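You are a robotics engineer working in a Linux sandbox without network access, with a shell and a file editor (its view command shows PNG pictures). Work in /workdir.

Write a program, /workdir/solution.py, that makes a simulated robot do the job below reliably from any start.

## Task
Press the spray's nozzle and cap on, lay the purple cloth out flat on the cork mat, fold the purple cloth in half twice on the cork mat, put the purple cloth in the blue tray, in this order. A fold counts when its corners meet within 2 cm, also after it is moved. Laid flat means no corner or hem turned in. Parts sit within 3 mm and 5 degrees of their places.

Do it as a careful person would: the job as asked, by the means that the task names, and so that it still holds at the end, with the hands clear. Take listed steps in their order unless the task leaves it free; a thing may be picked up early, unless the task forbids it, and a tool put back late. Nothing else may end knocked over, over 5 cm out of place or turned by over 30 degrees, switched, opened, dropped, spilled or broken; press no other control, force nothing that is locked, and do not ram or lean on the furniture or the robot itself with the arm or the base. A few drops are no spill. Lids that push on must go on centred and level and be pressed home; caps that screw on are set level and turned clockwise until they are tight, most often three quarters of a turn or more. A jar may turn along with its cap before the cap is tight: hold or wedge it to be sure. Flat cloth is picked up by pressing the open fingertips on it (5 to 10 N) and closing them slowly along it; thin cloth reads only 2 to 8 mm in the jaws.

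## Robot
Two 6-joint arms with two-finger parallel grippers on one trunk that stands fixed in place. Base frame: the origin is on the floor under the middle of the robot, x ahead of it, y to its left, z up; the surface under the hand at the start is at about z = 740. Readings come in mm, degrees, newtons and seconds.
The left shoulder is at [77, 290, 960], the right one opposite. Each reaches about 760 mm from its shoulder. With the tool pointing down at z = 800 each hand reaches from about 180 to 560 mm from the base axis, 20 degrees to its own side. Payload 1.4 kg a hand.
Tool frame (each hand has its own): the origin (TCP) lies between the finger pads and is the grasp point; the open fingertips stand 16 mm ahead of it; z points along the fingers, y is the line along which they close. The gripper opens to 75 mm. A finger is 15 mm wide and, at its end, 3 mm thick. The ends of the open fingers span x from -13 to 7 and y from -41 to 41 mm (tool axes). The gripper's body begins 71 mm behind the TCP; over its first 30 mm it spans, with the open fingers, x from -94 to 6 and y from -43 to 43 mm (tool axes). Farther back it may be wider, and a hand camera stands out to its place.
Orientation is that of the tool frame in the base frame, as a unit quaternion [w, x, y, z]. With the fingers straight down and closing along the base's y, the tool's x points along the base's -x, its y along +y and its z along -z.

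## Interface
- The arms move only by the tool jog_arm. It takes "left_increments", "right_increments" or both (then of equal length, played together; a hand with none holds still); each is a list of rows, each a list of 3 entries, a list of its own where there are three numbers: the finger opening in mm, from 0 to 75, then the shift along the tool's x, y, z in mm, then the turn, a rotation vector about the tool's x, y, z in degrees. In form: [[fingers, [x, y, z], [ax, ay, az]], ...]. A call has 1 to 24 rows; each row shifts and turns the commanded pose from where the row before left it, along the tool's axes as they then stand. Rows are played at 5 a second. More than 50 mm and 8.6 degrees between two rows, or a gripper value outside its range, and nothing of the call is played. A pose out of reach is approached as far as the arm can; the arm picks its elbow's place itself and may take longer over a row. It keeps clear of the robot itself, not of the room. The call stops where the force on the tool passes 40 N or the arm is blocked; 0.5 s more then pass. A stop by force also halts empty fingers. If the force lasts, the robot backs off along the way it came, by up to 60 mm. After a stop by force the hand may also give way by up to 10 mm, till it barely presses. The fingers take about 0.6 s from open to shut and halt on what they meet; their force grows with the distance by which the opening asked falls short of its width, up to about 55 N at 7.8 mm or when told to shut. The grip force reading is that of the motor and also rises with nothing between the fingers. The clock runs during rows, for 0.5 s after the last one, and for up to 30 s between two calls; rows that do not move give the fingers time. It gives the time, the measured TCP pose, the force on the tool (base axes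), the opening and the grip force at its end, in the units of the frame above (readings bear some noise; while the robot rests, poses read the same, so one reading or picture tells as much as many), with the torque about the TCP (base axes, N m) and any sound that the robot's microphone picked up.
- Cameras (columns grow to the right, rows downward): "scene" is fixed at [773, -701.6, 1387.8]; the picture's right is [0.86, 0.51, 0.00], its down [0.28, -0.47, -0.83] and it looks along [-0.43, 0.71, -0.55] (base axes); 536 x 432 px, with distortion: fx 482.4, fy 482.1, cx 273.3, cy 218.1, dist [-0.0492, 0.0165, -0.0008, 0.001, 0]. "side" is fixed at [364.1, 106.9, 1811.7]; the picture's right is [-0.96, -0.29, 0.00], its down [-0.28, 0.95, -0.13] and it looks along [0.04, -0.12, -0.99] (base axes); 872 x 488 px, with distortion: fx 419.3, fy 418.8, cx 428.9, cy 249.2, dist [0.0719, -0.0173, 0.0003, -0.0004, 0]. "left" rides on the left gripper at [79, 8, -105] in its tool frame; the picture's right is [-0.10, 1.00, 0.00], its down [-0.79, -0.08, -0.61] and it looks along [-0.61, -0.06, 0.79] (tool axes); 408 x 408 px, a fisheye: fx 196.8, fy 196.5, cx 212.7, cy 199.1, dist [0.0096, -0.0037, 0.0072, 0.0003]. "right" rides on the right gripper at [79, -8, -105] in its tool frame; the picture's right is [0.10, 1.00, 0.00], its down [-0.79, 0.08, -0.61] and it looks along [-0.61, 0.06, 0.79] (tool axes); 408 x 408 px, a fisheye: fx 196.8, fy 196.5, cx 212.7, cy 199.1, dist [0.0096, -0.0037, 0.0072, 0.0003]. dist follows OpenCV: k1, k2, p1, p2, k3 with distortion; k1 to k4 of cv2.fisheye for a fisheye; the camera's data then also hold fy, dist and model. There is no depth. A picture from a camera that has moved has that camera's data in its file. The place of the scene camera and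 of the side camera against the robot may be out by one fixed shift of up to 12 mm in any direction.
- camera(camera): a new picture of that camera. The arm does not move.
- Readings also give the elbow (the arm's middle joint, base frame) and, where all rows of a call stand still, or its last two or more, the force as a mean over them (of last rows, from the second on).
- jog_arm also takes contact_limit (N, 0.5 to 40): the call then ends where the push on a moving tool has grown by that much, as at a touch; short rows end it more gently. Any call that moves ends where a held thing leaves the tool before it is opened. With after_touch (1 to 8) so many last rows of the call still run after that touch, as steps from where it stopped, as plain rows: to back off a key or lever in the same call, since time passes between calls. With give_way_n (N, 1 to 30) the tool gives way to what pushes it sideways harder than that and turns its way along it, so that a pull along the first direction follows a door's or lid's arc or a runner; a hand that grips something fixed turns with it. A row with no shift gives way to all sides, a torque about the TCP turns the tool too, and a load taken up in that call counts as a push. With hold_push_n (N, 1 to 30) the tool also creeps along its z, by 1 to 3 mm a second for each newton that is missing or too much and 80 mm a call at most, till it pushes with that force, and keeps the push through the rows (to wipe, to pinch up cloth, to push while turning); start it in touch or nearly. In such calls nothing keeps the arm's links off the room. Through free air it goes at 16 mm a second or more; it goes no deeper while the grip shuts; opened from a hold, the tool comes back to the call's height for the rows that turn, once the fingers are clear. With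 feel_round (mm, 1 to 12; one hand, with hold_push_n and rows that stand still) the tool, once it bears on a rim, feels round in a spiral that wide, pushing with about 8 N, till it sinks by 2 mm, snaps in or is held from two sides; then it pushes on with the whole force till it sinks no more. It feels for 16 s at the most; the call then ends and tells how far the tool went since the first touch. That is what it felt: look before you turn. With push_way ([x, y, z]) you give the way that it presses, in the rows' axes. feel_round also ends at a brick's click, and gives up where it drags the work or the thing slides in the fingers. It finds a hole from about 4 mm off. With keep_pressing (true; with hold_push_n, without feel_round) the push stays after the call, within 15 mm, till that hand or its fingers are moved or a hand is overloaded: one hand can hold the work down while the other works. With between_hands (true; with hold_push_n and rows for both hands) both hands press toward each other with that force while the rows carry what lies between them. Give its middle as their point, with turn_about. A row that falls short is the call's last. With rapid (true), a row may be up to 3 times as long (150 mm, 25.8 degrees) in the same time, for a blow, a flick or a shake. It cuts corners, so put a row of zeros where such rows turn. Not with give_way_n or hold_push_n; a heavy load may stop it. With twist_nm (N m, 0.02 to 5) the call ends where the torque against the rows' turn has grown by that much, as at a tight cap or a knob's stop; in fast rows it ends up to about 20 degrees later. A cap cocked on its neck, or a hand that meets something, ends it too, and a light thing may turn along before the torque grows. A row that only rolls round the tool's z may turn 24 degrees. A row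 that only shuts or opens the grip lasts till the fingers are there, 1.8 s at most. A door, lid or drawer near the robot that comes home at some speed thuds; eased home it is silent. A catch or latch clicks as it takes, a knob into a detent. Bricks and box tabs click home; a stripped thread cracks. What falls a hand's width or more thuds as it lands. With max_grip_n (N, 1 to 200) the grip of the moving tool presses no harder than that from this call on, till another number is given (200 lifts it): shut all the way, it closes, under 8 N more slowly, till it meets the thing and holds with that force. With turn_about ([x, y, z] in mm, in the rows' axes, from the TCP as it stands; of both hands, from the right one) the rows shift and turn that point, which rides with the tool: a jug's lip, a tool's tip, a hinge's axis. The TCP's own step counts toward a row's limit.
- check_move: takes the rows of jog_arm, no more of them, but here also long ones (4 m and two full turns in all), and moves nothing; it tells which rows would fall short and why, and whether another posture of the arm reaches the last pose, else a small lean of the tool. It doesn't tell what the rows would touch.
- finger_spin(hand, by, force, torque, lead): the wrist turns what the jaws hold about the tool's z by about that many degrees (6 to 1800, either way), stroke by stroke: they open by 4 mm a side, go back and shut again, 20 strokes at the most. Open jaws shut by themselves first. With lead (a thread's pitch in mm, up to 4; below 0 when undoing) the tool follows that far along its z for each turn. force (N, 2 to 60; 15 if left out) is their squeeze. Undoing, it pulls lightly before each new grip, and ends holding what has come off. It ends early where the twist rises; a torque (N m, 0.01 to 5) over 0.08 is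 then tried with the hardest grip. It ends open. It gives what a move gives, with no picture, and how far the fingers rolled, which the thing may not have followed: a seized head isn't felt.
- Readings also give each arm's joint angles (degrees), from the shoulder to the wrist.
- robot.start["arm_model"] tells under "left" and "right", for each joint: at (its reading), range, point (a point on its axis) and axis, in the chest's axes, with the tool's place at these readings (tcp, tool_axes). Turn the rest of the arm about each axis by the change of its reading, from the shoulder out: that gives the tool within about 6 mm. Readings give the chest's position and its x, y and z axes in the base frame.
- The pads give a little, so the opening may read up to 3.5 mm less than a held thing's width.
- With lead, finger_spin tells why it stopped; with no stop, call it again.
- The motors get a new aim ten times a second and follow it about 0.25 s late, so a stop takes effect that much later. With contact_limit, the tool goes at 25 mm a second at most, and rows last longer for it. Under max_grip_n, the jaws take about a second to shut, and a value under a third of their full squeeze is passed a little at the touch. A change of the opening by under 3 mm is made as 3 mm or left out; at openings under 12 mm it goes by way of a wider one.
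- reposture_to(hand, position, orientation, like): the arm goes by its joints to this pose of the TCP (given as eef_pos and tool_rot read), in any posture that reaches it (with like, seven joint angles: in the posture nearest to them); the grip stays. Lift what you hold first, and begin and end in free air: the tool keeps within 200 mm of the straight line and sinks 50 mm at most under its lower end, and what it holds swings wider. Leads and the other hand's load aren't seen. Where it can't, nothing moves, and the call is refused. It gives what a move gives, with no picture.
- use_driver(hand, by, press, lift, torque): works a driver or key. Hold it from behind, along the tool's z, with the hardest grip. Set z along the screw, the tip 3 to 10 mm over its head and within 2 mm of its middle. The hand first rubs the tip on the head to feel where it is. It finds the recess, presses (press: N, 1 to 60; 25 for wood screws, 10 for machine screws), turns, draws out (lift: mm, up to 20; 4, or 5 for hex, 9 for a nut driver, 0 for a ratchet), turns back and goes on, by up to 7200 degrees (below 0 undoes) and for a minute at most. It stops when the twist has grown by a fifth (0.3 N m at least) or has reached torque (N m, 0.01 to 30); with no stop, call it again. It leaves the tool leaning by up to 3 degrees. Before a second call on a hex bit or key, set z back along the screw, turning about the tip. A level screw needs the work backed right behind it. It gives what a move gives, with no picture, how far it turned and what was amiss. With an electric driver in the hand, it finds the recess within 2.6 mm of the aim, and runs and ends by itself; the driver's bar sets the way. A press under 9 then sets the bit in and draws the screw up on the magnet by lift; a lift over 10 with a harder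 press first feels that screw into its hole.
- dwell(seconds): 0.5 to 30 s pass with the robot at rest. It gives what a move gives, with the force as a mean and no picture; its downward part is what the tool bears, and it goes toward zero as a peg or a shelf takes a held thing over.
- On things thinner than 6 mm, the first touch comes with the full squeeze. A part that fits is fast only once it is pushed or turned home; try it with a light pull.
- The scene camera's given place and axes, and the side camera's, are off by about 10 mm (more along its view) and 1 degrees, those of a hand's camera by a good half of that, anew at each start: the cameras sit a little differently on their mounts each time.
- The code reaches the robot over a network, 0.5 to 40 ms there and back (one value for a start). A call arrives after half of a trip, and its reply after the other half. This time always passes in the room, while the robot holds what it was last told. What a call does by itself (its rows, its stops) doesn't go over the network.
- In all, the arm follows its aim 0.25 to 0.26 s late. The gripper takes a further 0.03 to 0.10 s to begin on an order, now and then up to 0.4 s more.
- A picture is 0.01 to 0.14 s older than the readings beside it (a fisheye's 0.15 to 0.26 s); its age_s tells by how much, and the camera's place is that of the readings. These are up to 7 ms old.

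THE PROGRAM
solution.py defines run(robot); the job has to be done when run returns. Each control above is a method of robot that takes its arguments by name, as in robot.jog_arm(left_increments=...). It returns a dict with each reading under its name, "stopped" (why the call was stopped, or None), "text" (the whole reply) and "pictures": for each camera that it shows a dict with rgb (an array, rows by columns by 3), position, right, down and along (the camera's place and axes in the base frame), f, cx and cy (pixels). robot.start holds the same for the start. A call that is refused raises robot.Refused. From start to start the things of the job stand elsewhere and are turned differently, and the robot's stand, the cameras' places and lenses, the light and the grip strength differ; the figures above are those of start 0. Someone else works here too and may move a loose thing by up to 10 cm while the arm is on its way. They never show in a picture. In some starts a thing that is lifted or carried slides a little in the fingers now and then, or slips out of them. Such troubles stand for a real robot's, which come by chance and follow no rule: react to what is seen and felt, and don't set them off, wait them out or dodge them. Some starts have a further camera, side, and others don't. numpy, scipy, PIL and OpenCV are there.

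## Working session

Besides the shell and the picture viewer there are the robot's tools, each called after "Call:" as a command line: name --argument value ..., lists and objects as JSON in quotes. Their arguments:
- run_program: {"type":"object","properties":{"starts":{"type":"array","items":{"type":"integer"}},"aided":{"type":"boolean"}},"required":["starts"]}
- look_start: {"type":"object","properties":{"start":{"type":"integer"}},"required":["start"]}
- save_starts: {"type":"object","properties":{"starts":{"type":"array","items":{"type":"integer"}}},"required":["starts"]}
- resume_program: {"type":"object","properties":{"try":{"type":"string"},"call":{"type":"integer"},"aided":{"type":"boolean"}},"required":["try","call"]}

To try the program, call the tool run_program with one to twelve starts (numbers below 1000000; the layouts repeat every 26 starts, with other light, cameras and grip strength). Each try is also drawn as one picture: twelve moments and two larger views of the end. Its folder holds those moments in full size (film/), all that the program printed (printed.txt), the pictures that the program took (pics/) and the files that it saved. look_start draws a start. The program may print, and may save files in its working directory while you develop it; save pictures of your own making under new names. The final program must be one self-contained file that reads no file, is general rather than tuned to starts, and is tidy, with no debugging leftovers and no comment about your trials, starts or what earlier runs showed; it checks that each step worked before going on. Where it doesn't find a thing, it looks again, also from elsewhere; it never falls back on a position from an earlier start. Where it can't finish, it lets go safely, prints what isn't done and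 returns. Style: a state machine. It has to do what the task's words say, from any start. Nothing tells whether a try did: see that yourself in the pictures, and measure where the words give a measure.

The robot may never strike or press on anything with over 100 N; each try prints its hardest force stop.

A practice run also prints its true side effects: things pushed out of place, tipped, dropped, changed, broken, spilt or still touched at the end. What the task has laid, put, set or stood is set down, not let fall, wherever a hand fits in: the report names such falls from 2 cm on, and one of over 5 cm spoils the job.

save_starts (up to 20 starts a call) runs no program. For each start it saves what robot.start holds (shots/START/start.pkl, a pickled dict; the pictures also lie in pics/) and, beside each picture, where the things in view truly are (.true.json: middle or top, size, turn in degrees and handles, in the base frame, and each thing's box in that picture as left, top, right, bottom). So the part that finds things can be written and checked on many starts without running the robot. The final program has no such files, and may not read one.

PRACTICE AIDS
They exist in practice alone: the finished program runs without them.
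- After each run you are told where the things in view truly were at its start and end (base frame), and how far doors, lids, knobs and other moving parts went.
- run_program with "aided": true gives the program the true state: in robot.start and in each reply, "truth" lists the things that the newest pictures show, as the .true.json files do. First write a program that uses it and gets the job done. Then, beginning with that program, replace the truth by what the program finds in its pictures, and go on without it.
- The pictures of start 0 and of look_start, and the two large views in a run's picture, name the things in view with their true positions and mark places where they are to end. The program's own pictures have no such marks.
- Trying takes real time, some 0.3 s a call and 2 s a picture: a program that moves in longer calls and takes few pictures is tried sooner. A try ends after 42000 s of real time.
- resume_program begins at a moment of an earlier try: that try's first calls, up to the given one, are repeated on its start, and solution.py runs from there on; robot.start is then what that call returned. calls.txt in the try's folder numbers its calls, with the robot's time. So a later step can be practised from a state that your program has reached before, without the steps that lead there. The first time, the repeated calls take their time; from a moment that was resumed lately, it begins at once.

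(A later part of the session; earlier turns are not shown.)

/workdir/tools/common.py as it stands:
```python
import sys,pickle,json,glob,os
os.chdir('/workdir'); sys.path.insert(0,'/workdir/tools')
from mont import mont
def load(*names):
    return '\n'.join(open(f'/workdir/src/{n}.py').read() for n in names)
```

```bash
cd /workdir && cat src/arm.py src/plan.py src/clothsee.py
```

```text
# ---------------------------------------------------------------- arms

class Failed(Exception):
    """A step did not work; the message says what was seen or felt."""


class GiveUp(Exception):
    """The job cannot be finished; the message says why."""


def path(start, end, step=30.0, turn=7.0):
    """Evenly spaced poses on the straight way from one pose to another, without the first."""
    spin = to_rotvec(start[1].T @ end[1])
    count = int(np.ceil(max(1.0, norm(end[0] - start[0]) / step, norm(spin) / turn)))
    return [(start[0] + (end[0] - start[0]) * k / count, start[1] @ from_rotvec(spin * k / count))
            for k in range(1, count + 1)]


class Arm:
    """One arm. Its point and axes are the true pose of the tool, as far as the model knows it."""

    LINK_GIVE = vec(0.04, 0.04, 0.05, 0.5, 0.7, 0.7)
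    MOTOR_GIVE = vec(0.15, 0.125, 0.125, 1.8, 2.2, 2.5)

    def __init__(self, rig, side, start):
        self.rig, self.side = rig, side
        self.kin = Kinematics(start["arm_model"][side], start["chest position"])
        self.read(start)
        camera = View(start["pictures"][side])
        point, axes = self.aim = self.kin.forward(self.q)
        self.model = TrueArm(self.kin, (axes.T @ (camera.origin - point), axes.T @ camera.axes))
        self.grip = min(self.width, OPEN)
        self.held, self.unloaded = None, []

    def read(self, reply):
        angles = np.delete(np.array(reply[self.side + "_joint angles"], float), 2)
        self.q = self.kin.inverse(np.array(reply[self.side + "_eef_pos"], float), self.kin.forward(angles)[1])
        if np.abs(self.q - angles).max() > 1.0:
            self.q = angles
        self.width = reply[self.side + "_grip_width"]
        self.force = np.array(reply.get(self.side + "_mean force") or reply[self.side + "_ft_force"], float)

    @property
    def pose(self):
        return self.model.tool(self.q)

    @property
    def point(self):
        return self.pose[0]

    @property
    def axes(self):
        return self.pose[1]

    @property
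    def aimed(self):
        """The true pose that the motors are told to hold."""
        return self.model.tool(self.kin.inverse(*self.aim))

    def resync(self, lost, exact=False):
        """Keep the notion of the commanded pose near the measured one: stops and limits change it."""
        point, axes = self.kin.forward(self.q)
        miss, turn = point - self.aim[0], to_rotvec(self.aim[1].T @ axes)
        share = 1.0 if lost else 0.0 if exact else 1.0 if norm(miss) > 20.0 or norm(turn) > 6.0 else 0.15
        self.aim = self.aim[0] + share * miss, self.aim[1] @ from_rotvec(share * turn)

    def margin(self, point, axes):
        return self.kin.margin(self.model.joints(point, axes))

    def rows(self, poses, grips):
        """Rows that take the commanded pose through true poses, and the commanded pose after each."""
        rows, aims = [], [self.aim]
        for pose, grip in zip(poses, grips):
            point, axes = aims[-1]
            goal = aims[-1] if pose is None else self.kin.forward(self.model.joints(*pose))
            shift, turn = axes.T @ (goal[0] - point), to_rotvec(axes.T @ goal[1])
            shift, turn = shift / max(1.0, norm(shift) / 49.0), turn / max(1.0, norm(turn) / 8.5)
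            rows.append([float(np.clip(grip, 0.0, OPEN)), shift.tolist(), turn.tolist()])
            aims.append((point + axes @ shift, axes @ from_rotvec(turn)))
        return rows, aims[1:]

    def play(self, poses, grips=None, **options):
        return self.rig.play({self: poses}, None if grips is None else {self: grips}, **options)

    def move(self, point, axes=None, step=30.0, grip=None, **options):
        start = self.aimed
        poses = path(start, (np.asarray(point, float), start[1] if axes is None else axes), step)
        return self.play(poses, None if grip is None else [grip] * len(poses), **options)

    def shift(self, by, **options):
        return self.move(self.aimed[0] + by, **options)

    def sink(self, goal, axes, most=3.0, step=2.5, onward=False):
        """Go straight down to a point in short steps, or till the push passes most (N), gives way or something snaps.

        Under a push the soft joints would swing the tool aside, so the command leads against that.
        It starts in free air unless it goes onward from a touch. Returns the push, the height and whether it snapped."""
        self.unloaded = self.unloaded if onward else []
        point, push, peak, snapped = self.point, 3.0 * onward, 0.0, False
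        for _ in range(70):
            give = vec(0.0, 0.0, -np.clip(point[2] - goal[2], 0.5, step), 0.0, 0.0, 0.0)
            if push:
                give = self.kin.deflection(self.q, self.LINK_GIVE + self.MOTOR_GIVE)
                give *= -min(3.0, 4.0 / give[2])
            lean = to_rotvec(axes @ self.axes.T) - self.kin.deflection(self.q, self.LINK_GIVE)[3:] * push
            lean *= 0.25 * (norm(lean) > 1.5)
            aside = at_height(goal - point, 0.0) * (0.8 if push else 0.45)
            aimed = self.aimed
            stopped = self.play([(aimed[0] + give[:3] + aside, from_rotvec(give[3:] + lean) @ aimed[1]), None, None], exact=True)
            recent = self.unloaded[-8:] or [self.force[2]]
            push = self.force[2] - np.median(recent)
            if push < np.clip(np.ptp(recent) + 1.5, 3.0, 6.0):
                self.unloaded.append(self.force[2])
                push = 0.0
            point = self.point + self.kin.deflection(self.q, self.LINK_GIVE)[:3] * push
            peak, snapped = max(peak, push), "snap" in str(self.rig.reply.get("heard"))
            log('      sink', round(push, 1), point - goal, self.force, snapped)
            if snapped or stopped or push > most or peak > max(push + 6.0, 9.0) or point[2] < goal[2] + 0.4:
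                break
            if push and norm((point - goal)[:2]) > 7.0:
                break
        return push, point[2], snapped

    def fingers(self, opening, rows=1, **options):
        openings = np.linspace(min(self.width, OPEN), opening, rows + 1)[1:]
        return self.play([None] * rows, openings, **options)

    def glimpse(self):
        """The hand camera's view, placed by the arm's model alone: best for seeing things against the hand."""
        self.play([None] * 2)
        view = View(self.rig.picture(self.side))
        view.origin, view.axes = self.model.camera(self.q)
        return view

    def look(self):
        """The hand camera's view, placed by the mat. A view from a new posture also refines the model."""
        view = self.glimpse()
        if all(np.abs(pose[0] - self.q).max() > 5.0 for pose in self.model.poses):
            self.model.learn(view, self.q, self.width, self.rig.mat)
        view.origin, view.axes = self.model.camera(self.q)
        self.rig.mat.locate(view, (0.25, 1.5))
        return view


class Rig:
    """The robot: both arms and the fixed cameras."""

    def __init__(self, robot):
        self.robot = robot
        self.left, self.right = self.arms = [Arm(self, side, robot.start) for side in ("left", "right")]
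        self.fixed = {name: None for name in ("scene", "side") if name in robot.start["pictures"]}
        self.mat = self.tray = None
        self.posts = {}

    def picture(self, name):
        return self.robot.camera(camera=name)["pictures"][name]

    def look(self, name):
        """A fixed camera's view, placed by the mat the first time that it shows the mat well."""
        view = View(self.picture(name))
        if self.fixed[name] is not None:
            view.origin, view.axes = self.fixed[name]
        elif self.mat.locate(view, (1.0, 15.0)) is not None:
            self.fixed[name] = view.origin, view.axes
        view.placed = self.fixed[name] is not None
        return view

    def play(self, poses, grips=None, exact=False, **options):
        """Play poses (None: stay) and openings for one arm or both. Returns why it stopped, if it did."""
        grips = grips or {}
        count = max(len(p) for p in poses.values())
        plans = {}
        for arm, way in poses.items():
            openings = list(grips.get(arm, [arm.grip]))
            plans[arm] = arm.rows(list(way) + [None] * (count - len(way)), openings + openings[-1:] * count)
        for first in range(0, count, 24):
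            rows = {arm.side + "_increments": plan[0][first:first + 24] for arm, plan in plans.items()}
            self.reply = self.robot.jog_arm(**rows, **options)
            for arm in self.arms:
                arm.read(self.reply)
            for arm, (played, aims) in plans.items():
                last = min(first + 24, count) - 1
                arm.grip, arm.aim = played[last][0], aims[last]
                arm.resync(bool(self.reply["stopped"]) or "hold_push_n" in options, exact)
            if self.reply["stopped"]:
                return self.reply["stopped"]
        return None


# ---------------------------------------------------------------- choosing postures

PAD = vec(2.0, 0.0, 16.0)
HAND_BALLS = np.array([[-14, 20, -25, 14], [-40, 22, -55, 20], [-76, 34, -90, 22], [-20, 34, -90, 22],
                       [-26, 72, -118, 18], [-66, 58, -118, 18]], float)
HAND_BALLS = np.vstack([HAND_BALLS, HAND_BALLS * [1, -1, 1, 1],
                        [[-44, 0, -150, 48], [-52, 0, -200, 64], [40, 0, -135, 14], [80, 0, -104, 22]]])
BALL_RADII = np.concatenate([HAND_BALLS[:, 3], [40.0, 36.0, 36.0, 36.0, 50.0, 62.0]])
CHEST_X, CHEST_TOP = 165.0, 960.0
# Room round the mat that is not the job's (low and high corner): wall, parts board, repair stand, leaflet.
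KEEP_OUT = np.array([[[-900, 480, 0], [900, 900, 2000]], [[-85, -500, 0], [135, -328, 757]],
                     [[-85, -900, 0], [135, -500, 782]], [[162, -900, 0], [360, -353, 1005]]], float)
YAWS, TILTS = (grid.ravel() for grid in np.meshgrid(np.arange(-180.0, 180.0, 7.5), np.arange(-20.0, 76.0, 5.0)))
POSTURES = tool_axes(YAWS, TILTS)
EASINGS = np.array([from_rotvec([x, y, 0.0]) @ rot(2, z) for x in range(-70, 71, 10) for y in range(-70, 71, 10)
                    for z in (-90, -65, -45, -30, -15, 0, 15, 30, 45, 65, 90) if np.hypot(x, y) < 75.0])


def angle_between(a, b):
    return np.degrees(np.arccos(np.clip(((a * b).sum((-1, -2)) - 1.0) / 2.0, -1.0, 1.0)))


def lowest_tip(axes):
    """How far the fingertips reach below the TCP."""
    return -axes[..., 2, 2] * 16.0 + np.maximum(-axes[..., 2, 0] * 7.0, axes[..., 2, 0] * 13.0)


def tip_pose(tip, axes, pad=PAD):
    """The pose that puts a spot of the pads over a point and the fingertips' lowest corner at its height."""
    point = tip - axes @ pad
    point[..., 2] = tip[..., 2] + lowest_tip(axes)
    return point, axes


def tip_of(pose):
    return at_height(pose[0] + pose[1] @ PAD, pose[0][2] - lowest_tip(pose[1]))


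def balls(arm, point, axes):
    """Centres of balls that cover the hand and the forearm."""
    _, elbow, wrist, hand = arm.kin.chain(arm.kin.inverse(point, axes))[:4]
    links = [elbow + (wrist - elbow) * share for share in (0.0, 0.25, 0.5, 0.75, 1.0)] + [(wrist + hand) / 2]
    return np.concatenate([point[..., None, :] + HAND_BALLS[:, :3] @ np.swapaxes(axes, -1, -2), np.stack(links, -2)], -2)


def gap(first, second):
    """The least distance between two sets of balls."""
    squares = (first ** 2).sum(-1)[..., None] + (second ** 2).sum(-1)[..., None, :] - 2.0 * first @ np.swapaxes(second, -1, -2)
    return (np.sqrt(np.abs(squares)) - BALL_RADII[:, None] - BALL_RADII).min((-1, -2))


def headroom(centres, rig, posts=None):
    """The least distance of balls from the bench, the chest, the room kept out of, the tray's rim and upright posts."""
    x, y, z = np.moveaxis(centres, -1, 0)
    chest = np.hypot(np.maximum(x - CHEST_X, 0.0), np.maximum(z - CHEST_TOP, 0.0))
    room = np.minimum(z - TABLE_Z, chest)
    local = np.concatenate([rig.mat.local(centres), z[..., None]], -1)
    for low, high in KEEP_OUT:
        room = np.minimum(room, norm(np.maximum(np.maximum(low - local, local - high), 0.0)))
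    if rig.tray is not None:
        beside = np.abs(np.abs(rig.tray.local(centres)).max(-1) - Tray.HALF)
        room = np.minimum(room, np.hypot(np.maximum(beside - 3.0, 0.0), np.maximum(z - Tray.RIM, 0.0)))
    for place, radius, top in (rig.posts if posts is None else posts).values():
        beside = np.maximum(norm(centres[..., :2] - place[:2]) - radius, 0.0)
        room = np.minimum(room, np.hypot(beside, np.maximum(z - top, 0.0)))
    return (room - BALL_RADII).min(-1)


def strain(arm, point, axes, lifts=(0.0,), spare=3.0, posts=None):
    """A cost for what poses lack of reach and room, also when lifted; 1000 or more if they cannot be taken."""
    cost = 0.0
    for lift in lifts:
        margin = arm.margin(point + UP * lift, axes)
        room = headroom(balls(arm, point + UP * lift, axes), arm.rig, posts)
        cost = cost + 1000.0 * (margin < spare) + 4.0 * np.maximum(8.0 - margin, 0.0)
        cost = cost + 1000.0 * (room < 2.0) + 2.0 * np.maximum(12.0 - room, 0.0)
    return cost


def best_postures(tips, options, costs, lifts=(0.0,)):
    """The cheapest of each arm's options for its fingertips' spot that keep the arms apart, and the cost of them all."""
    arms = list(tips)
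    costs = [costs[arm] + strain(arm, *tip_pose(tips[arm], options[arm]), lifts) for arm in arms]
    order = [np.argsort(cost)[:150] for cost in costs]
    if len(arms) == 1:
        return {arms[0]: options[arms[0]][order[0][0]]}, costs[0].min()
    first, second = (balls(arm, *tip_pose(tips[arm], options[arm][best])) for arm, best in zip(arms, order))
    apart = gap(first[:, None], second[None])
    total = costs[0][order[0]][:, None] + costs[1][order[1]] + 1000.0 * (apart < 30.0) + 4.0 * np.maximum(60.0 - apart, 0.0)
    picks = np.unravel_index(total.argmin(), total.shape)
    return {arm: options[arm][best[pick]] for arm, best, pick in zip(arms, order, picks)}, total.min()


def home(arm):
    """A pose at the arm's own side, clear of the work."""
    return vec(300.0, 290.0 * arm.kin.sign, 1030.0), tool_axes(0.0, 5.0)


def joint_ways(ends, step=35.0):
    """Poses for each arm between two sets of joint angles, in equal numbers of rows, kept from dipping to the bench."""
    for count in range(1, 200):
        ways = {arm: arm.model.tool(a + (b - a) * np.linspace(0, 1, count + 1)[:, None]) for arm, (a, b) in ends.items()}
        if all(norm(np.diff(points, axis=0)).max() < step and angle_between(axes[1:], axes[:-1]).max() < 7.5
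               for points, axes in ways.values()):
            break
    for points, _ in ways.values():
        points[:, 2] = np.maximum(points[:, 2], min(points[0, 2], points[-1, 2], MAT_Z + 110.0))
    return ways


def glide(rig, goals, grips=None):
    """Move hands through free air by their joints, by the shortest route that keeps them clear."""
    now = {arm: arm.kin.inverse(*arm.aim) for arm in rig.arms}
    end = {arm: arm.model.joints(*goals[arm]) if arm in goals else now[arm] for arm in rig.arms}
    rest = {arm: arm.model.joints(*home(arm)) for arm in rig.arms}
    stops = {arm: [(now[arm], now[arm]), (end[arm], end[arm]), (now[arm], end[arm])]
             + [(rest[arm], rest[arm]), (rest[arm], end[arm]), (now[arm], rest[arm])] * (arm in goals) for arm in rig.arms}
    routes = [[now, end]] + [[now, *({rig.left: a, rig.right: b} for a, b in zip(left, right)), end]
                             for left in stops[rig.left] for right in stops[rig.right]]
    best = None
    for route in sorted(routes, key=lambda r: sum(max(np.abs(a[arm] - b[arm]).max() for arm in a) for a, b in zip(r, r[1:]))):
        legs = [joint_ways({arm: (a[arm], b[arm]) for arm in a}) for a, b in zip(route, route[1:])
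                if any(a[arm] is not b[arm] for arm in a)]
        if not legs:
            return None
        ways = {arm: [np.concatenate([leg[arm][k][1:] for leg in legs]) for k in (0, 1)] for arm in rig.arms}
        covers = [balls(arm, *ways[arm]) for arm in rig.arms]
        room = np.min([gap(*covers) - 35.0] + [headroom(cover, rig) for arm, cover in zip(rig.arms, covers) if arm in goals], 0)
        lack = min(15.0, room[0], room[-1]) - 1.0 - room.min()
        if best is None or lack < best[0]:
            best = lack, ways
        if lack <= 0.0:
            break
    if best[0] > 15.0:
        raise Failed("there is no clear way for the arms")
    return rig.play({arm: list(zip(*best[1][arm])) for arm in goals}, grips)


def plan_carry(starts, ways, wishes, step=22.0):
    """Poses that lead fingertips along ways together, each hand as near as it can be to the axes wished for, and their cost."""
    last, poses, worst = starts, {arm: [] for arm in ways}, 0.0
    for k in range(len(next(iter(ways.values())))):
        tips = {arm: way[k] for arm, way in ways.items()}
        options = {arm: EASINGS @ wishes[arm][k] for arm in ways}
        costs = {arm: angle_between(EASINGS, np.eye(3)) + angle_between(options[arm], last[arm][1]) ** 2 / 60.0 for arm in ways}
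        postures, cost = best_postures(tips, options, costs)
        goals, worst = {arm: tip_pose(tips[arm], postures[arm]) for arm in ways}, max(worst, cost)
        count = max(len(path(last[arm], goals[arm], step)) for arm in ways)
        for arm in ways:
            start, spin = tip_of(last[arm]), to_rotvec(last[arm][1].T @ postures[arm])
            poses[arm] += [tip_pose(start + (tips[arm] - start) * share, last[arm][1] @ from_rotvec(spin * share))
                           for share in np.arange(1, count + 1) / count]
        last = goals
    return poses, worst


# ---------------------------------------------------------------- seeing the cloth

SIDE = 297.0


def purple(image):
    """How purple each pixel is, from 0 to 1."""
    red, green, blue = np.moveaxis(image, -1, 0)
    return np.clip((np.minimum(red, blue) - green) / (red + green + blue + 0.08) / 0.07, 0.0, 1.0)


def bare(image):
    """How surely each pixel shows the bench, the mat or the tray, from 0 to 1."""
    return (1.0 - purple(image)) * ((image.max(-1) > 0.55) | (image[..., 0] > 1.5 * image[..., 2] + 0.05))


class TopMap:
    """A plan of the bench at 1 mm a cell; rows run along x and columns along y."""

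    def __init__(self, low, high):
        self.low = np.asarray(low, float)[:2]
        x, y = np.meshgrid(np.arange(low[0], high[0]), np.arange(low[1], high[1]), indexing="ij")
        self.xy = np.stack([x, y], -1)

    def of(self, view, image, z):
        return view.sample(image, np.dstack([self.xy, np.full(self.xy.shape[:2], z)]))


def cloth_map(views, plan, z=MAT_Z + 2.0):
    """Cells that some view shows purple and none shows as bare bench, mat or tray."""
    cloth, ground = (np.max([plan.of(view, kind(view.image), z) for view in views], axis=0) for kind in (purple, bare))
    return (cloth > 0.5) & (ground < 0.5)


class Outline:
    """The cloth's outline on the bench, as points 1 mm apart, with its convex corners."""

    def __init__(self, mask, plan):
        contour = max(cv2.findContours(mask.astype(np.uint8), cv2.RETR_EXTERNAL, cv2.CHAIN_APPROX_NONE)[0], key=len)
        points = ndimage.gaussian_filter1d(contour[:, 0, ::-1] + plan.low, 1.5, axis=0, mode="wrap")
        points = np.vstack([points, points[:1]])
        length = np.concatenate([[0.0], np.cumsum(norm(np.diff(points, axis=0)))])
        steps = np.arange(0.0, length[-1], 1.0)
        self.points = np.column_stack([np.interp(steps, length, column) for column in points.T] + [0 * steps + MAT_Z])
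        self.area = cv2.contourArea(contour) / SIDE ** 2
        self.centre = at_height(plan.xy[mask].mean(0), MAT_Z)
        if self.turning(20).sum() < 0:
            self.points = self.points[::-1]
        turning = self.turning(22)
        peaks = (turning == ndimage.maximum_filter1d(turning, 41, mode="wrap")) & (turning > 28.0)
        self.corners = [Corner(self, index) for index in np.flatnonzero(peaks)]

    def turning(self, reach):
        ahead = np.roll(self.points, -reach, 0) - self.points
        return wrap(heading(ahead) - heading(np.roll(ahead, reach, 0)))

    def stretch(self, first, last):
        return self.points[np.arange(first, last) % len(self.points)]


class Corner:
    """A convex corner of the outline: its point, its inner angle and the direction into the cloth."""

    def __init__(self, outline, index):
        self.index = index
        self.point = outline.points[index]
        back, ahead = outline.stretch(index - 40, index - 8)[::-1], outline.stretch(index + 8, index + 40)
        self.sides = [unit(side[16:].mean(0) - side[:16].mean(0)) for side in (back, ahead)]
        self.angle = np.degrees(np.arccos(np.clip(self.sides[0] @ self.sides[1], -1.0, 1.0)))
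        self.inward = unit(unit(back.mean(0) - self.point) + unit(ahead.mean(0) - self.point))


class Quad:
    """Four straight lines fitted to an outline. The corners run anticlockwise."""

    def __init__(self, outline):
        points = outline.points
        box = np.pad(cv2.boxPoints(cv2.minAreaRect(points[:, :2].astype(np.float32))), [(0, 0), (0, 1)], constant_values=MAT_Z)
        corners = box[np.argsort(heading(box - box.mean(0)))].astype(float)
        for _ in range(4):
            ways = np.roll(corners, -1, 0) - corners
            share = ((points[:, None] - corners) * ways).sum(-1) / norm(ways) ** 2
            off = np.cross(points[:, None] - corners, unit(ways))[..., 2]
            lines = []
            for k in range(4):
                near = (np.abs(off).argmin(1) == k) & (np.abs(share[:, k] - 0.5) < 0.42)
                slope, shift = np.polyfit(share[near, k], off[near, k], 1) if near.sum() > 20 else (0.0, 0.0)
                out = np.cross(unit(ways[k]), UP)
                lines.append((corners[k] + shift * out, ways[k] + slope * out))
            corners = np.array([p + u * np.cross(q - p, v)[2] / np.cross(u, v)[2] for (p, u), (q, v) in zip(lines[-1:] + lines, lines)])
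        self.corners, self.centre = corners, corners.mean(0)
        self.ways = np.roll(corners, -1, 0) - corners
        self.sides = norm(self.ways)
        self.gaps = norm(points[:, None] - corners).min(0)
        self.wobble = np.abs(off).min(1).max()


def reach_of(view, point, way, aside, span):
    """How far the cloth reaches from a point along a way, on lines moved aside by a vector, within a span of distances."""
    steps = np.arange(*span, 0.5)
    points = point + steps[:, None] * way + np.linspace(0.0, 1.0, 7)[:, None, None] * aside
    red, _, blue = np.moveaxis(view.image, -1, 0)
    cork = view.sample((red - blue) / (red + blue + 0.05), points) > 0.12
    return float(np.median(steps[cork.argmax(1)]))


class Tray:
    """The blue tray: a square with a low rim."""

    HALF, FLOOR, RIM = 108.0, 744.0, 770.0

    def __init__(self, centre, yaw):
        self.centre, self.axes = at_height(centre, self.FLOOR), rot(2, yaw)

    @classmethod
    def find(cls, views, mat):
        """The tray, if the views together show all of it."""
        plan = TopMap(mat.centre - [250.0, 100.0, 0.0], mat.centre + [480.0, 620.0, 0.0])
        mask = np.zeros(plan.xy.shape[:2], bool)
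        for view in views:
            red, green, blue = np.moveaxis(view.image / (view.image.sum(-1, keepdims=True) + 0.1), -1, 0)
            shown = ((green - red > 0.05) & (blue - green > 0.06)).astype(np.float32)
            mask |= (plan.of(view, shown, cls.FLOOR) > 0.5) & (plan.of(view, shown, cls.RIM) > 0.5)
        patches = blobs(mask, 5000)
        if not patches:
            return None
        centre, sides, yaw = cv2.minAreaRect(plan.xy[patches[0]].astype(np.float32))
        log('   tray', np.array(centre) - mat.centre[:2], np.array(sides), yaw)
        return cls(centre, (yaw + 45.0) % 90.0 - 45.0) if np.abs(np.array(sides) - 2.0 * cls.HALF).max() < 22.0 else None

    def local(self, points):
        return ((points - self.centre) @ self.axes)[..., :2]
```

```bash
cd /workdir && cat src/dev.py src/exp_base.py src/exp_job.py src/view.py; cat tools/show.sh tools/brief.sh; cat tools/fake.py | head -80
```

```text
import pickle,os,io,builtins,traceback
np.set_printoptions(precision=1,suppress=True,linewidth=160)
_log=open('dev.txt','w')
NCALL=[0];CALLS=[]
def log(*a):
    print(f'[{NCALL[0]}]',*[np.round(x,2) if isinstance(x,float) else x for x in a],file=_log,flush=True)
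class Wrap:
    def __init__(s,robot): s.r=robot;s.start=robot.start;s.Refused=robot.Refused;s.truth={};s.note(robot.start);s.pics=[];s.rig=None
    def note(s,r):
        for t in r.get('truth') or []:
            if 'centre' in t or t['name'] not in s.truth: s.truth[t['name']]=t
    def __getattr__(s,n):
        def f(**k):
            r=getattr(s.r,n)(**k);NCALL[0]+=1;s.note(r)
            if n!='camera': CALLS.append((NCALL[0],n,k,{a:b for a,b in r.items() if a not in('pictures','truth','text')}))
            if r.get('stopped'): log('STOP',n,r['stopped'])
            for l in r.get('text','').split('\n'):
                if l and not l.startswith(('t:','left_','right_','chest','left joints','right joints','stopped in row','stops so far','hardest press')) and n!='camera': log('TEXT',l[:300])
            return r
        return f
SHOTS=[]
_View=View
class View(_View):
    def __init__(s,p):
        super().__init__(p); s.pic=p; s.n=NCALL[0]; s.tag=''
        w=W[0]
        if w is not None:
            s.truth=dict(w.truth)
            if w.rig is not None and w.rig.mat is not None: s.arms={a.side:(a.pose,a.width,a.q,a.model.camera_mount()) for a in w.rig.arms}
        SHOTS.append(s)
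W=[None]
def dump():
    rig=W[0].rig
    pickle.dump(({a:b for a,b in W[0].start.items() if a not in('pictures','truth','text')},CALLS),open('calls.pkl','wb'))
    pickle.dump(dict(mat=(rig.mat.centre,rig.mat.axes) if rig and rig.mat else None,shots=[{k:v for k,v in s.__dict__.items() if k in('pic','n','tag','truth','arms','origin','axes','mount')} for s in SHOTS]),open('shots.pkl','wb'))
def T(name):
    return [t for n,t in W[0].truth.items() if name in n][0]
def world(p):
    m=W[0].rig.mat
    return m.centre+(np.array(p,float)-MATTRUE[0])@m.axes.T
MATTRUE=[None]
class _P(pickle.Pickler):
    def persistent_id(s,o): return 'robot' if o is W[0] else None
    def reducer_override(s,o):
        if isinstance(o,type) and globals().get(o.__name__) is o and o.__name__ in MINE: return _cls,(o.__name__,)
        return NotImplemented
def _cls(n): return globals()[n]
def _enc(o,seen):
    if o is W[0]: return ('@robot',)
    if isinstance(o,type): return ('@cls',o.__name__)
    if type(o).__name__ in MINE:
        if id(o) in seen: return ('@ref',id(o))
        seen.add(id(o)); return ('@obj',type(o).__name__,id(o),_enc({k:v for k,v in o.__dict__.items() if k not in('reply','pic','truth','seen','arms0')},seen))
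    if isinstance(o,dict): return ('@dict',[(_enc(k,seen),_enc(v,seen)) for k,v in o.items()])
    if isinstance(o,list): return [_enc(v,seen) for v in o]
    if isinstance(o,tuple): return ('@tup',[_enc(v,seen) for v in o])
    return o
def _dec(o,seen):
    if isinstance(o,list): return [_dec(v,seen) for v in o]
    if isinstance(o,tuple):
        if o[0]=='@robot': return W[0]
        if o[0]=='@cls': return globals()[o[1]]
        if o[0]=='@ref': return seen[o[1]]
        if o[0]=='@tup': return tuple(_dec(v,seen) for v in o[1])
        if o[0]=='@dict': return {_dec(k,seen):_dec(v,seen) for k,v in o[1]}
        x=seen[o[2]]=object.__new__(globals()[o[1]]);x.__dict__.update(_dec(o[3],seen));return x
    return o
class _Mine:
    def __contains__(s,n): return isinstance(globals().get(n),type) and getattr(globals()[n],'__module__','')==Rig.__module__ and n!='Wrap'
MINE=_Mine()
def checkpoint(name,extra=None):
    rig=W[0].rig
    rig.left.play([None])
    W[0].truth['@last']={k:v for k,v in LAST.items() if k in('prs','before')}
    pickle.dump((_enc((rig,extra),set()),NCALL[0],MATTRUE[0],W[0].truth),open(f'ck_{rig.reply["t"]:.1f}.pkl','wb'))
    log('CHECKPOINT',name,'t',rig.reply['t'],'call',NCALL[0])
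def begin(robot):
    W[0]=w=Wrap(robot)
    if robot.start['t']>0:
        import glob
        fs=sorted(glob.glob(f'/workdir/runs/*/ck_{robot.start["t"]:.1f}.pkl'))
        for f in fs[::-1]:
            st,NCALL[0],MATTRUE[0],tr=pickle.load(open(f,'rb'))
            rig,extra=_dec(st,{})
            if norm(rig.right.kin.forward(rig.right.q)[0]-robot.start['right_eef_pos'])<1.5: break
        else: raise SystemExit('no checkpoint '+str(fs))
        w.truth={**tr,**w.truth};LAST.update(tr.get('@last',{}));w.rig=rig;[a.resync(False) for a in rig.arms];rig.reply=robot.start
        return rig,extra
    if 'cork mat' in w.truth: MATTRUE[0]=np.array(w.truth['cork mat']['top'])
    return None,None
def run(robot):
    rig,extra=begin(robot)
    try: experiment(W[0],rig,extra)
    except Exception:
        log(traceback.format_exc()); print('EXC',traceback.format_exc()[-100:])
    finally: dump()
def tc(): return np.array([world(c) for c in T('cloth')['own_corners']])
def yt(A): return int(heading(-A[:,0])),int(round(np.degrees(np.arcsin(-A[2,0]))))
def spy(tag):
    if MATTRUE[0] is None or not globals().get('SPY'): return
    W[0].rig.look('scene').tag=tag; log('   spy',tag,tc().round().astype(int).tolist())
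LAST={}
import random
def LEAN():
    LAST['lean']=random.choice(globals().get('LEANS',[0.,25.])); return LAST['lean']
def before():
    if MATTRUE[0] is not None: LAST['before']=tc()
def px(plan,p): return tuple(np.int32(np.array(plan.xy.shape[:2])-1-(np.asarray(p)[:2]-plan.low))[::-1].tolist())
def save_top():
    im=LAST['im']; plan=LAST['plan']; c=LAST['c']
    u,v=px(plan,c); u=int(np.clip(u,240,im.shape[1]-240)); v=int(np.clip(v,220,im.shape[0]-220))
    out=im[v-220:v+220,u-240:u+240].copy()
    cv2.putText(out,LAST['text'],(5,432),0,.7,(0,255,255),2); cv2.imwrite(LAST['file'],out)
def mark(tips,unlike):
    for p in tips.values(): cv2.circle(LAST['im'],px(LAST['plan'],p),9,(0,255,0),2)
    LAST['text']+=f' u{unlike:.0f}'; save_top()
    if MATTRUE[0] is not None: log('   choose',round(unlike),[(int(norm(tc()-p).argmin()),int(norm(tc()-p).min())) for p in tips.values()])
def show(o,q,tag):
    plan=o.plan; view=o.views[0]
    im=np.clip(plan.of(view,view.image,745)[::-1,::-1,::-1]*190,0,255).astype(np.uint8).copy()
    for p in o.points[::4]: cv2.circle(im,px(plan,p),0,(0,255,255),-1)
    for k in o.corners: cv2.putText(im,str(int(k.angle)),px(plan,k.point-k.inward*16),0,.55,(255,255,255),1)
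    text=f'{tag} a{o.area:.2f}'
    log('   QUAD',tag,'area',round(o.area,3),'sides',q.sides,'gaps',q.gaps,'wob',round(q.wobble,1))
    if MATTRUE[0] is not None:
        C=tc(); t=T('cloth'); text+=f" o{t['lies_open']}"
        for i,p in enumerate(C):
            cv2.circle(im,px(plan,p),4,(0,0,255),-1);cv2.putText(im,f'{i}:{int(p[2]-743)}',px(plan,p+[-16,0,0]),0,.55,(0,0,255),1)
        log('   TRUE',tag,t['lies_open'],'top',t['top_z'],'sides',norm(C-np.roll(C,-1,0)).round(),'z',(C[:,2]-743).round())
        if tag=='fold1':
            B=LAST['before']; far=np.argsort(-B[:,0]); prs=[(i,min(far[2:],key=lambda j:abs(B[j,1]-B[i,1]))) for i in sorted(far[:2],key=lambda i:-B[i,1])]
            LAST['prs']=prs; log('   MISS1 lean',LAST.get('lean'),[(C[i]-C[j]).round().tolist() for i,j in prs])
            text+=' m'+str([int(norm(C[i]-C[j])) for i,j in prs])
        if tag in('fold2','tray') and 'prs' in LAST:
            (a,b),(c,d)=LAST['prs']; m=int(norm(C[:,None]-C).max())
            log('   MISS2',tag,'lean',LAST.get('lean'),'max',m,'first',[(C[i]-C[j]).round().tolist() for i,j in LAST['prs']],'second',[(C[i]-C[j]).round().tolist() for i,j in ((c,a),(d,b))])
            text+=f' m{m}'
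    LAST.update(im=im,plan=plan,text=text,c=o.centre,file=f'top_{NCALL[0]:04d}.png'); save_top()
PAR=dict(o1=46.,o2=62.,o3=50.,p3=10.,lean=25.,off=(0.,0.,0.));PAR['in']=32.
def OFF(arm,n): return PAR['off'][2 if n==1 else int(arm.side=='right')]
def next_variant():
    for i,v in enumerate(globals().get('VARIANTS',[])):
        try: os.mkdir(f'/tmp/var_{TAG}_{i}')
        except FileExistsError: continue
        PAR.update(v); log('VARIANT',v); return
def tw(n): return world(T(n)['centre'])
def st(tag,*names):
    if MATTRUE[0] is None: return
    log('   ',tag,[(n,tw(n).round(1).tolist(),T(n).get('yaw'),T(n).get('tilt')) for n in names if any(n in k for k in W[0].truth)])
def misalign(arm,held,bottle):
    if MATTRUE[0] is None: return
    believed=arm.point+arm.axes@held.centre-bottle.centre; true=tw(held.name)-tw('bottle')+UP*13.5
    e=true-believed; a=unit(np.cross(arm.axes[:,1],UP))
    log('   MISALIGN ahead',round(e@a,1),'side',round(e@arm.axes[:,1],1),'z',round(e[2],1),yt(arm.axes))
def experiment(w,rig,extra):
    if rig is None: job=Job(w); w.rig=job.rig; name='calibrate'
    else: job,name=extra
    name=(rig and globals().get('FORCE')) or name
    state=getattr(job,name); next_variant()
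    if not hasattr(job.rig,'tray'): job.rig.tray=None
    if globals().get('NOSPRAY') and job.rig.mat is not None and MATTRUE[0] is not None: job.rig.posts={'bottle':Bottle(tw('bottle')-UP*13.5).post}
    if not hasattr(job,'seen'):
        job.seen=survey(job.rig) if not job.loose and name!='look_at_cloth' else None
    if globals().get('NOSPRAY') and job.loose:
        job.loose=[]; job.find_parts=job.look_at_cloth
    while state and state.__name__ not in STOP and getattr(job.rig,'reply',{'t':0})['t']<globals().get('TMAX',400):
        log('STATE',state.__name__,getattr(job.rig,'reply',{'t':0})['t'])
        try: state=state()
        except (Failed,w.Refused) as e:
            log('FAILED',e); state=None if globals().get('NOREC') else job.recover
        if 'find_parts' in job.__dict__ and job.rig.mat is not None and len(job.right.model.poses)>3: del job.find_parts; job.rig.posts={'bottle':Bottle(tw('bottle')-UP*13.5).post}
        if state and state.__name__ in CHECK: checkpoint(state.__name__,(job,state.__name__))
    log('END',job.visits)

# ---------------------------------------------------------------- cameras

class View:
    """One picture with its lens and its place in the base frame."""

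    def __init__(self, picture):
        self.image = balanced(np.asarray(picture["rgb"]))
        self.origin = np.array(picture["position"], float)
        axes = np.column_stack([picture["right"], picture["down"], picture["along"]])
        self.axes = Rotation.from_matrix(axes).as_matrix()
        self.focal = vec(picture["f"], picture.get("fy", picture["f"]))
        self.centre = vec(picture["cx"], picture["cy"])
        self.dist = np.array(picture.get("dist", np.zeros(5)), float)
        self.fisheye = picture.get("model") == "fisheye"

    def pixels(self, local):
        """Pixels of points given in the camera's own axes."""
        x, y, z = np.moveaxis(np.asarray(local, float), -1, 0)
        k = self.dist
        if self.fisheye:
            r = np.maximum(np.hypot(x, y), 1e-9)
            t = np.minimum(np.arctan2(r, z), 1.6)
            s = t * (1 + t * t * (k[0] + t * t * (k[1] + t * t * (k[2] + t * t * k[3])))) / r
            u, v = x * s, y * s
        else:
            z = np.maximum(z, 1e-3)
            x, y = np.clip(x / z, -1.8, 1.8), np.clip(y / z, -1.8, 1.8)
            r2 = np.minimum(x * x + y * y, 2.0)
            s = 1 + r2 * (k[0] + r2 * (k[1] + r2 * k[4]))
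            u = x * s + 2 * k[2] * x * y + k[3] * (r2 + 2 * x * x)
            v = y * s + k[2] * (r2 + 2 * y * y) + 2 * k[3] * x * y
        return np.stack([u, v], -1) * self.focal + self.centre

    def local_rays(self, pixels):
        """Unit directions of pixels in the camera's own axes."""
        uv = (np.asarray(pixels, float) - self.centre) / self.focal
        k = self.dist
        if self.fisheye:
            r = np.maximum(np.linalg.norm(uv, axis=-1, keepdims=True), 1e-9)
            t = r
            for _ in range(8):
                t = r / (1 + t * t * (k[0] + t * t * (k[1] + t * t * (k[2] + t * t * k[3]))))
            return np.concatenate([uv / r * np.sin(t), np.cos(t)], -1)
        xy, one = uv, np.ones_like(uv[..., :1])
        for _ in range(8):
            xy = xy + uv - (self.pixels(np.concatenate([xy, one], -1)) - self.centre) / self.focal
        rays = np.concatenate([xy, one], -1)
        return rays / np.linalg.norm(rays, axis=-1, keepdims=True)

    def project(self, points):
        return self.pixels((np.asarray(points, float) - self.origin) @ self.axes)

    def shows(self, pixels):
        """Whether pixels lie inside the picture and the lens's circle."""
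        inside = ((pixels > 1.0) & (pixels < np.array(self.image.shape[1::-1]) - 2.0)).all(-1)
        return inside & ((norm((pixels - self.centre) / self.focal) < 1.08) | (not self.fisheye))

    def rays(self, pixels):
        return self.local_rays(pixels) @ self.axes.T

    def on_plane(self, pixels, z):
        rays = self.rays(pixels)
        return self.origin + rays * ((z - self.origin[2]) / np.minimum(rays[..., 2:], -1e-3))

    def sample(self, image, points, fill=0):
        """An image's values where a grid of base-frame points appears in it."""
        uv = self.project(points).astype(np.float32)
        return cv2.remap(image, uv[..., 0], uv[..., 1], cv2.INTER_LINEAR, borderValue=fill)

#!/bin/bash
# usage: show.sh RUN [maxlines]
for d in /workdir/runs/$1*; do cut -c1-${W:-170} $d/dev.txt | sed 's/np.float64//g; s/  */ /g; s/, /,/g' | grep -Ev "${V:-hover|STATE|QUAD|CHECKP}" | head -${2:-40}; done
#!/bin/bash
# usage: brief.sh RUN regex [maxlines]
for d in /workdir/runs/$1*; do echo "== $(basename $d)"; grep -E "$2" $d/dev.txt | sed -e 's/  */ /g; s/np.float64//g' | cut -c1-${W:-150} | head -${3:-40}; done
# kinematic stand-in robot with a flat painted cloth, for catching code errors and unreachable plans
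exec(open('/workdir/tools/ck.py').read())
class Fake:
    class Refused(Exception): pass
    def __init__(s,n,poly):
        s.start=pickle.load(open(f'/workdir/shots/{n}/start.pkl','rb')); s.start.pop('truth',None)
        import json
        s.mat=np.array([t for t in json.load(open(f'/workdir/shots/{n}/pics/000_scene.true.json'))['things'] if 'cork' in t['name']][0]['top'])
        s.poly=poly; s.t=0; s.kin={};s.pose={};s.mount={};s.w={}; s.bad=0
        for a in('left','right'):
            s.kin[a]=Kinematics(s.start['arm_model'][a],s.start['chest position'])
            s.pose[a]=s.kin[a].forward(np.delete(np.array(s.start[a+'_joint angles']),2)); v=_View(s.start['pictures'][a])
            p,A=s.pose[a]; s.mount[a]=A.T@(v.origin-p),A.T@v.axes; s.w[a]=75.
    def jog_arm(s,**k):
        for a in s.kin:
            for g,d,r in k.get(a+'_increments',[]):
                assert norm(np.array(d))<=50 and norm(np.array(r))<=8.6
                p,A=s.pose[a]; s.pose[a]=p+A@d,A@from_rotvec(r); s.w[a]=max(g,2.5)
                m=s.kin[a].margin(s.kin[a].inverse(*s.pose[a]))
                if m<-2: print('   FAKE out of reach',a,s.pose[a][0],round(m,1))
            if 'hold_push_n' in k and a+'_increments' in k: s.pose[a]=tip_pose(at_height(tip_of(s.pose[a]),745),s.pose[a][1])
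        s.t+=.5+.2*max(len(k.get(a+'_increments',[])) for a in s.kin)
        r=dict(t=s.t,stopped=None,text='')
        for a in s.kin:
            r.update({a+'_joint angles':np.insert(s.kin[a].inverse(*s.pose[a]),2,0),a+'_eef_pos':s.pose[a][0],a+'_grip_width':s.w[a],a+'_ft_force':[0,0,0]})
        return r
    def camera(s,camera):
        pic=dict(s.start['pictures'][camera])
        if camera in s.kin:
            p,A=s.pose[camera]; R=A@s.mount[camera][1]; pic.update(position=p+A@s.mount[camera][0],right=R[:,0],down=R[:,1],along=R[:,2])
        v=_View(pic); h,w=v.image.shape[:2]; P=v.on_plane(np.stack(np.meshgrid(np.arange(0,w,.5)-.25,np.arange(0,h,.5)-.25),-1),743)[...,:2]-s.mat[:2]
        im=np.full(P.shape[:2]+(3,),190,np.uint8); im[(np.abs(P)<MAT_HALF).all(-1)]=(170,122,78)
        for poly,col in ((np.array([[85,220],[305,220],[305,440],[85,440]]),(60,110,180)),(np.array(s.poly),(150,110,195))):
            M=np.zeros((1600,1600),np.uint8); cv2.fillPoly(M,[np.int32(poly[:,::-1]+800)],1); I=np.clip(np.round(P+800),0,1599).astype(int); im[M[I[...,0],I[...,1]]>0]=col
        pic['rgb']=cv2.resize(im,(w,h),interpolation=cv2.INTER_AREA); return dict(pictures={camera:pic})
def make(n,poly):
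    f=Fake(n,poly); W[0]=w=Wrap(f); job=Job(w); w.rig=job.rig; job.loose=[]
    job.rig.mat=Mat(f.mat,0.)
    for a in job.rig.arms: a.model.x[:]=0; a.model.learn=lambda *k:None
    glide(job.rig,{a:home(a) for a in job.rig.arms})
    return f,job
def step(state):
    t=time.process_time()
    try: nxt=state()
    except Failed as e: print('FAILED',state.__name__,e); return None
    print('>>',state.__name__,'->',nxt and nxt.__name__,'cpu',round(time.process_time()-t,1)); return nxt
os.chdir('/tmp')
```

```bash
cd /workdir && grep -n "def peek" -A22 src/spray.py && grep -n "def tool_axes" -A10 src/kin.py && grep -E "VARIANT|pre |post|MISS|QUAD|tow|FINAL" runs/035_start4/dev.txt | cut -c1-170 | head -30; grep -E "VARIANT|pre |post|MISS|QUAD" runs/030_start4/dev.txt | cut -c1-170 | head -12; cat tools/ck.py; cat view/summ.txt | head -30 | cut -c1-160
```

```text
22:def peek(arm, point, yaw, distance=170.0):
23-    """A close view of a point, as near as may be along a heading, past the bottle."""
24-    origin = arm.model.camera_mount()[0]
25-    options = []
26-    for more in (0.0, 50.0, 110.0, 180.0):
27-        points = point - POSTURES @ (origin + (distance + more) * vec(-0.36, 0.0, 0.93))
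28-        cost = np.abs(wrap(YAWS - yaw)) + np.abs(TILTS - 25.0) + 0.25 * more + strain(arm, points, POSTURES, (0.0, -25.0))
29-        sight = point + (points + POSTURES @ origin - point) * np.linspace(0.1, 0.9, 9)[:, None, None]
30-        for place, radius, top in arm.rig.posts.values():
31-            if norm((place - point)[:2]) > radius:
32-                cost += 150.0 * ((norm((sight - place)[..., :2]) < radius + 16.0) & (sight[..., 2] < top + 10.0)).any(0)
33-        cost += 1000.0 * ((points[:, 2] - lowest_tip(POSTURES) < 820.0) | clash(arm.rig.posts, points - UP * 50.0, 35.0))
34-        options.append((cost.min(), points[cost.argmin()], POSTURES[cost.argmin()]))
35-    cost, *pose = min(options, key=lambda option: option[0])
36-    if cost > 1000.0:
37-        raise Failed("the hand cannot get a close view")
38-    glide(arm.rig, {arm: pose})
39-    return arm.look()
40-
41-
42-def close_in(arm, part, goal, axes, opening=None):
43-    """Come straight down to a pose that goes with a part, placing the part against the hand on the way."""
44-    glide(arm.rig, {arm: (goal() + UP * 70.0, axes)}, None if opening is None else {arm: [opening]})
68:def tool_axes(yaw, tilt, lean=0.0):
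69-    """The tool pointing down, tilted forward toward the heading yaw; the jaws close across it."""
70-    return rot(2, yaw) @ rot(0, lean) @ rot(1, -np.asarray(tilt, float)) @ TOOL_DOWN
71-
72-
73-class Kinematics:
74-    """Closed-form model of one arm; joints are yaw, shoulder, elbow, wrist pitch, yaw, roll."""
75-
76-    SHOULDER_OUT, UPPER, FORE, FORE_UP, WRIST = 20.0, 264.0, 245.0, 60.0, 74.0
77-    TCP = vec(44.0, 0.0, 166.3)
78-
[245] VARIANT {'walk': [(-54, 70, 8), (-15, 50, -7), (22, 44, -7)], 'x2': 22.0, 'roll': 8.0, 'L2': 145.0, 'l2': 20.0, 'goes': 0}
[258]     pre along [ 139  144 -148 -150] out [51 54 50 38] z [8 1 7 4] r [148 154 156 155]
[260]    pre (-1, 30) [150.5 153. ]
[290]    post [135. 138.] -0.5 w 3.3
[291]     post along [ 127  134 -138 -139] out [32 35 37 26] z [8 1 8 5] r [131 138 143 142]
[310]    QUAD fold2 area 0.24 sides [142.8 148.1 154.9 146.4] gaps [10.   4.8  4.8 10. ] wob 7.1
[310]    MISS2 fold2 lean None max 25 first [[10.0, 13.0, -2.0], [-13.0, -8.0, -1.0]] second [[-11.0, -22.0, 6.0], [12.0, -1.0, 5.0]]
[311] CHECKPOINT stow_cloth t 428.9 call 311
[311] STATE stow_cloth 428.9
[326]     pre along [-129 -138 -143 -147] out [80 66 77 62] z [1 3 8 7] r [152 153 163 159]
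[330]     post along [-117 -126 -132 -135] out [77 63 74 59] z [1 3 8 7] r [140 141 151 147]
[332]     tow2 along [-122 -118 -129 -120] out [-28 -44 -40 -51] z [1 4 9 5] r [125 126 135 131]
[334]     tow9 along [-125 -130 -137 -136] out [48 33 43 29] z [-2  0  5  2] r [134 135 144 139]
[336]     tow9 along [ -94 -105 -107 -108] out [102  91  99  86] z [ 2  6 11  8] r [138 138 145 138]
[338]     tow7 along [ -98 -110 -112 -114] out [107  97 105  93] z [ 2  6 10  8] r [145 146 153 147]
[343]    FINAL 22.0 0.26
[219]    pre left (-91, 20) [149.5 139.5] [-148, 141] roll 0.22
[221]    pre right (-91, 20) [151.5 144.5] [-149, 145] roll 0.14
[225]    post left [133.  120.5] 2.5 [-130, 129] w 2.8 roll 0.15
[227]    post right [121.5 113. ] 1.5 [-117, 113] w 2.9 roll 0.34
[244]    QUAD fold1 area 0.49 sides [145.4 294.9 149.8 296.8] gaps [5.8 4.9 5.5 3.6] wob 4.1
[244]    MISS1 lean None [[-3.0, -5.0, 7.0], [-12.0, -2.0, -3.0]]
[250]     pre [[73,137,8],[76,142,1],[64,-150,7],[52,-152,4]]
[256]     post [[85,102,9],[87,115,1],[76,-133,8],[65,-136,5]]
[272]    QUAD fold2 area 0.24 sides [144.1 147.2 145.8 143.6] gaps [0.4 7.5 2.9 6.3] wob 5.2
[272]    MISS2 fold2 lean None max 39 first [[2.0, 34.0, -2.0], [-4.0, -1.0, 2.0]] second [[-6.0, -39.0, 4.0], [-0.0, -4.0, 0.0]]
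from common import *
import os
_cwd=os.getcwd(); os.chdir('/tmp'); exec(open('/workdir/solution.py').read()); os.chdir(_cwd)
def log(*a): print(*[np.round(x,2) if isinstance(x,float) else x for x in a])
def ck(run,k=-1):
    fs=sorted(glob.glob(f'/workdir/runs/{run}/ck_*.pkl'),key=lambda f:float(f.split('ck_')[1][:-4]))
    s,n,MATTRUE[0],tr=pickle.load(open(fs[k],'rb')); rig,extra=_dec(s,{}); return rig,extra
def shots(run):
    d=pickle.load(open(glob.glob(f'/workdir/runs/{run}')[0]+'/shots.pkl','rb'));out=[]
    for s in d['shots']:
        v=_View(s['pic']);v.__dict__.update(s);v.bgr=np.ascontiguousarray(s['pic']['rgb'][...,::-1]);out.append(v)
    mat=Mat(d['mat'][0],0);mat.axes=d['mat'][1]
    return out,mat
def tru(v,mat,name,key='centre'):
    t=[t for n,t in v.truth.items() if name in n][0]
    return mat.centre+(np.array(t[key],float)-v.truth['cork mat']['top'])@mat.axes.T
def over(v,part,col,im,k=3):
    for p in v.project(part.contour(v)[0]): cv2.circle(im,tuple(np.int32((p+.5)*k)),1,col,-1)
def crop(v,parts,half=70,k=3):
    im=cv2.resize(v.bgr,None,fx=k,fy=k,interpolation=cv2.INTER_CUBIC)
    for p,c in zip(parts,[(0,0,255),(0,255,0),(255,0,0)]): over(v,p,c,im,k)
    u,w=np.int32(v.project(parts[0].centre)*k); im=cv2.copyMakeBorder(im,*[half*k]*4,0)
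    return im[w:w+2*half*k,u:u+2*half*k].copy()
== 0 ['scene', 'right', 'left', 'side'] [309.4, 124.9, 998.0] [270.6, -447.6, 996.5] [0.0, -0.1, 960.1] scene [ 773.  -701.6 1387.8] (432, 536) (408, 408)
    screen spray bottle [486.0, -245.0, 797.0] [42.0, 42.0, 113.0] -74.0 0
    black spray nozzle [389.0, -268.0, 748.0] [14.0, 14.0, 16.0] 77.0 0
    teal spray cap [341.0, -250.0, 753.0] [26.0, 26.0, 36.0] 71.0 90
    purple cloth [371.0, 322.0, 759.0] 801.0 0.24 [[451.0, 321.0, 743.0], [423.0, 248.0, 741.0], [302.0, 335.0, 741.0], [381.0, 419.0, 741.0]]
    cork mat [438.0, -20.0, 743.0] [370.0, 350.0] -90.0 None
    blue tray [633.0, 310.0, 744.0] [212.0, 212.0] -90.0 None
    others: [('new display', [391.0, -406.0, 755.0])] 11
== 1 ['scene', 'right', 'left', 'side'] [305.6, 134.4, 998.4] [248.7, -469.5, 1018.5] [-0.1, -0.0, 960.0] scene [ 761.7 -589.1 1614. ] (432, 536) (408, 408)
    screen spray bottle [488.0, -296.0, 797.0] [42.0, 42.0, 113.0] 156.0 0
    black spray nozzle [517.0, -355.0, 748.0] [14.0, 14.0, 16.0] 59.0 0
    teal spray cap [403.0, -334.0, 753.0] [26.0, 26.0, 36.0] -171.0 90
    purple cloth [458.0, 277.0, 761.0] 801.0 0.3 [[535.0, 284.0, 752.0], [497.0, 222.0, 741.0], [389.0, 252.0, 741.0], [397.0, 376.0, 741.0]]
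    cork mat [538.0, -70.0, 743.0] [370.0, 350.0] -90.0 None
    blue tray [733.0, 260.0, 744.0] [212.0, 212.0] -90.0 None
    others: [('new display', [491.0, -456.0, 755.0])] 10
== 2 ['scene', 'right', 'left', 'side'] [299.2, 151.7, 997.9] [268.9, -448.3, 1025.4] [0.0, -0.1, 960.1] scene [ 720.5 -547.7 1547.8] (432, 536) (408, 408)
    screen spray bottle [296.0, -282.0, 797.0] [42.0, 42.0, 113.0] -51.0 0
    black spray nozzle [410.0, -270.0, 748.0] [14.0, 14.0, 16.0] 41.0 0
    teal spray cap [606.0, -227.0, 753.0] [26.0, 26.0, 36.0] -101.0 90
    purple cloth [356.0, 263.0, 757.0] 798.0 0.32 [[438.0, 274.0, 742.0], [401.0, 203.0, 741.0], [280.0, 263.0, 741.0], [301.0, 387.0, 741.0]]
    cork mat [388.0, -20.0, 743.0] [370.0, 350.0] -90.0 None
    blue tray [583.0, 310.0, 755.0] [220.0, 220.0, 30.0] -90.0 0
    others: [('new display', [341.0, -406.0, 755.0])] 12
== 3 ['scene', 'right', 'left', 'side'] [259.8, 84.3, 998.1] [259.5, -464.0, 998.2] [0.1, -0.0, 959.9] scene [ 867.5 -652.3 1473.6] (432, 536) (408, 408)
    screen spray bottle [352.0, -407.0, 797.0] [42.0, 42.0, 113.0] -98.0 0
    black spray nozzle [435.0, -234.0, 748.0] [14.0, 14.0, 16.0] -66.0 0
    teal spray cap [425.0, -281.0, 753.0] [26.0, 26.0, 36.0] -25.0 90
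    purple cloth [435.0, 336.0, 760.0] 798.0 0.24 [[512.0, 374.0, 743.0], [502.0, 288.0, 742.0], [373.0, 289.0, 741.0], [401.0, 379.0, 793.0]]
    cork mat [488.0, -20.0, 743.0] [370.0, 350.0] -90.0 None
```

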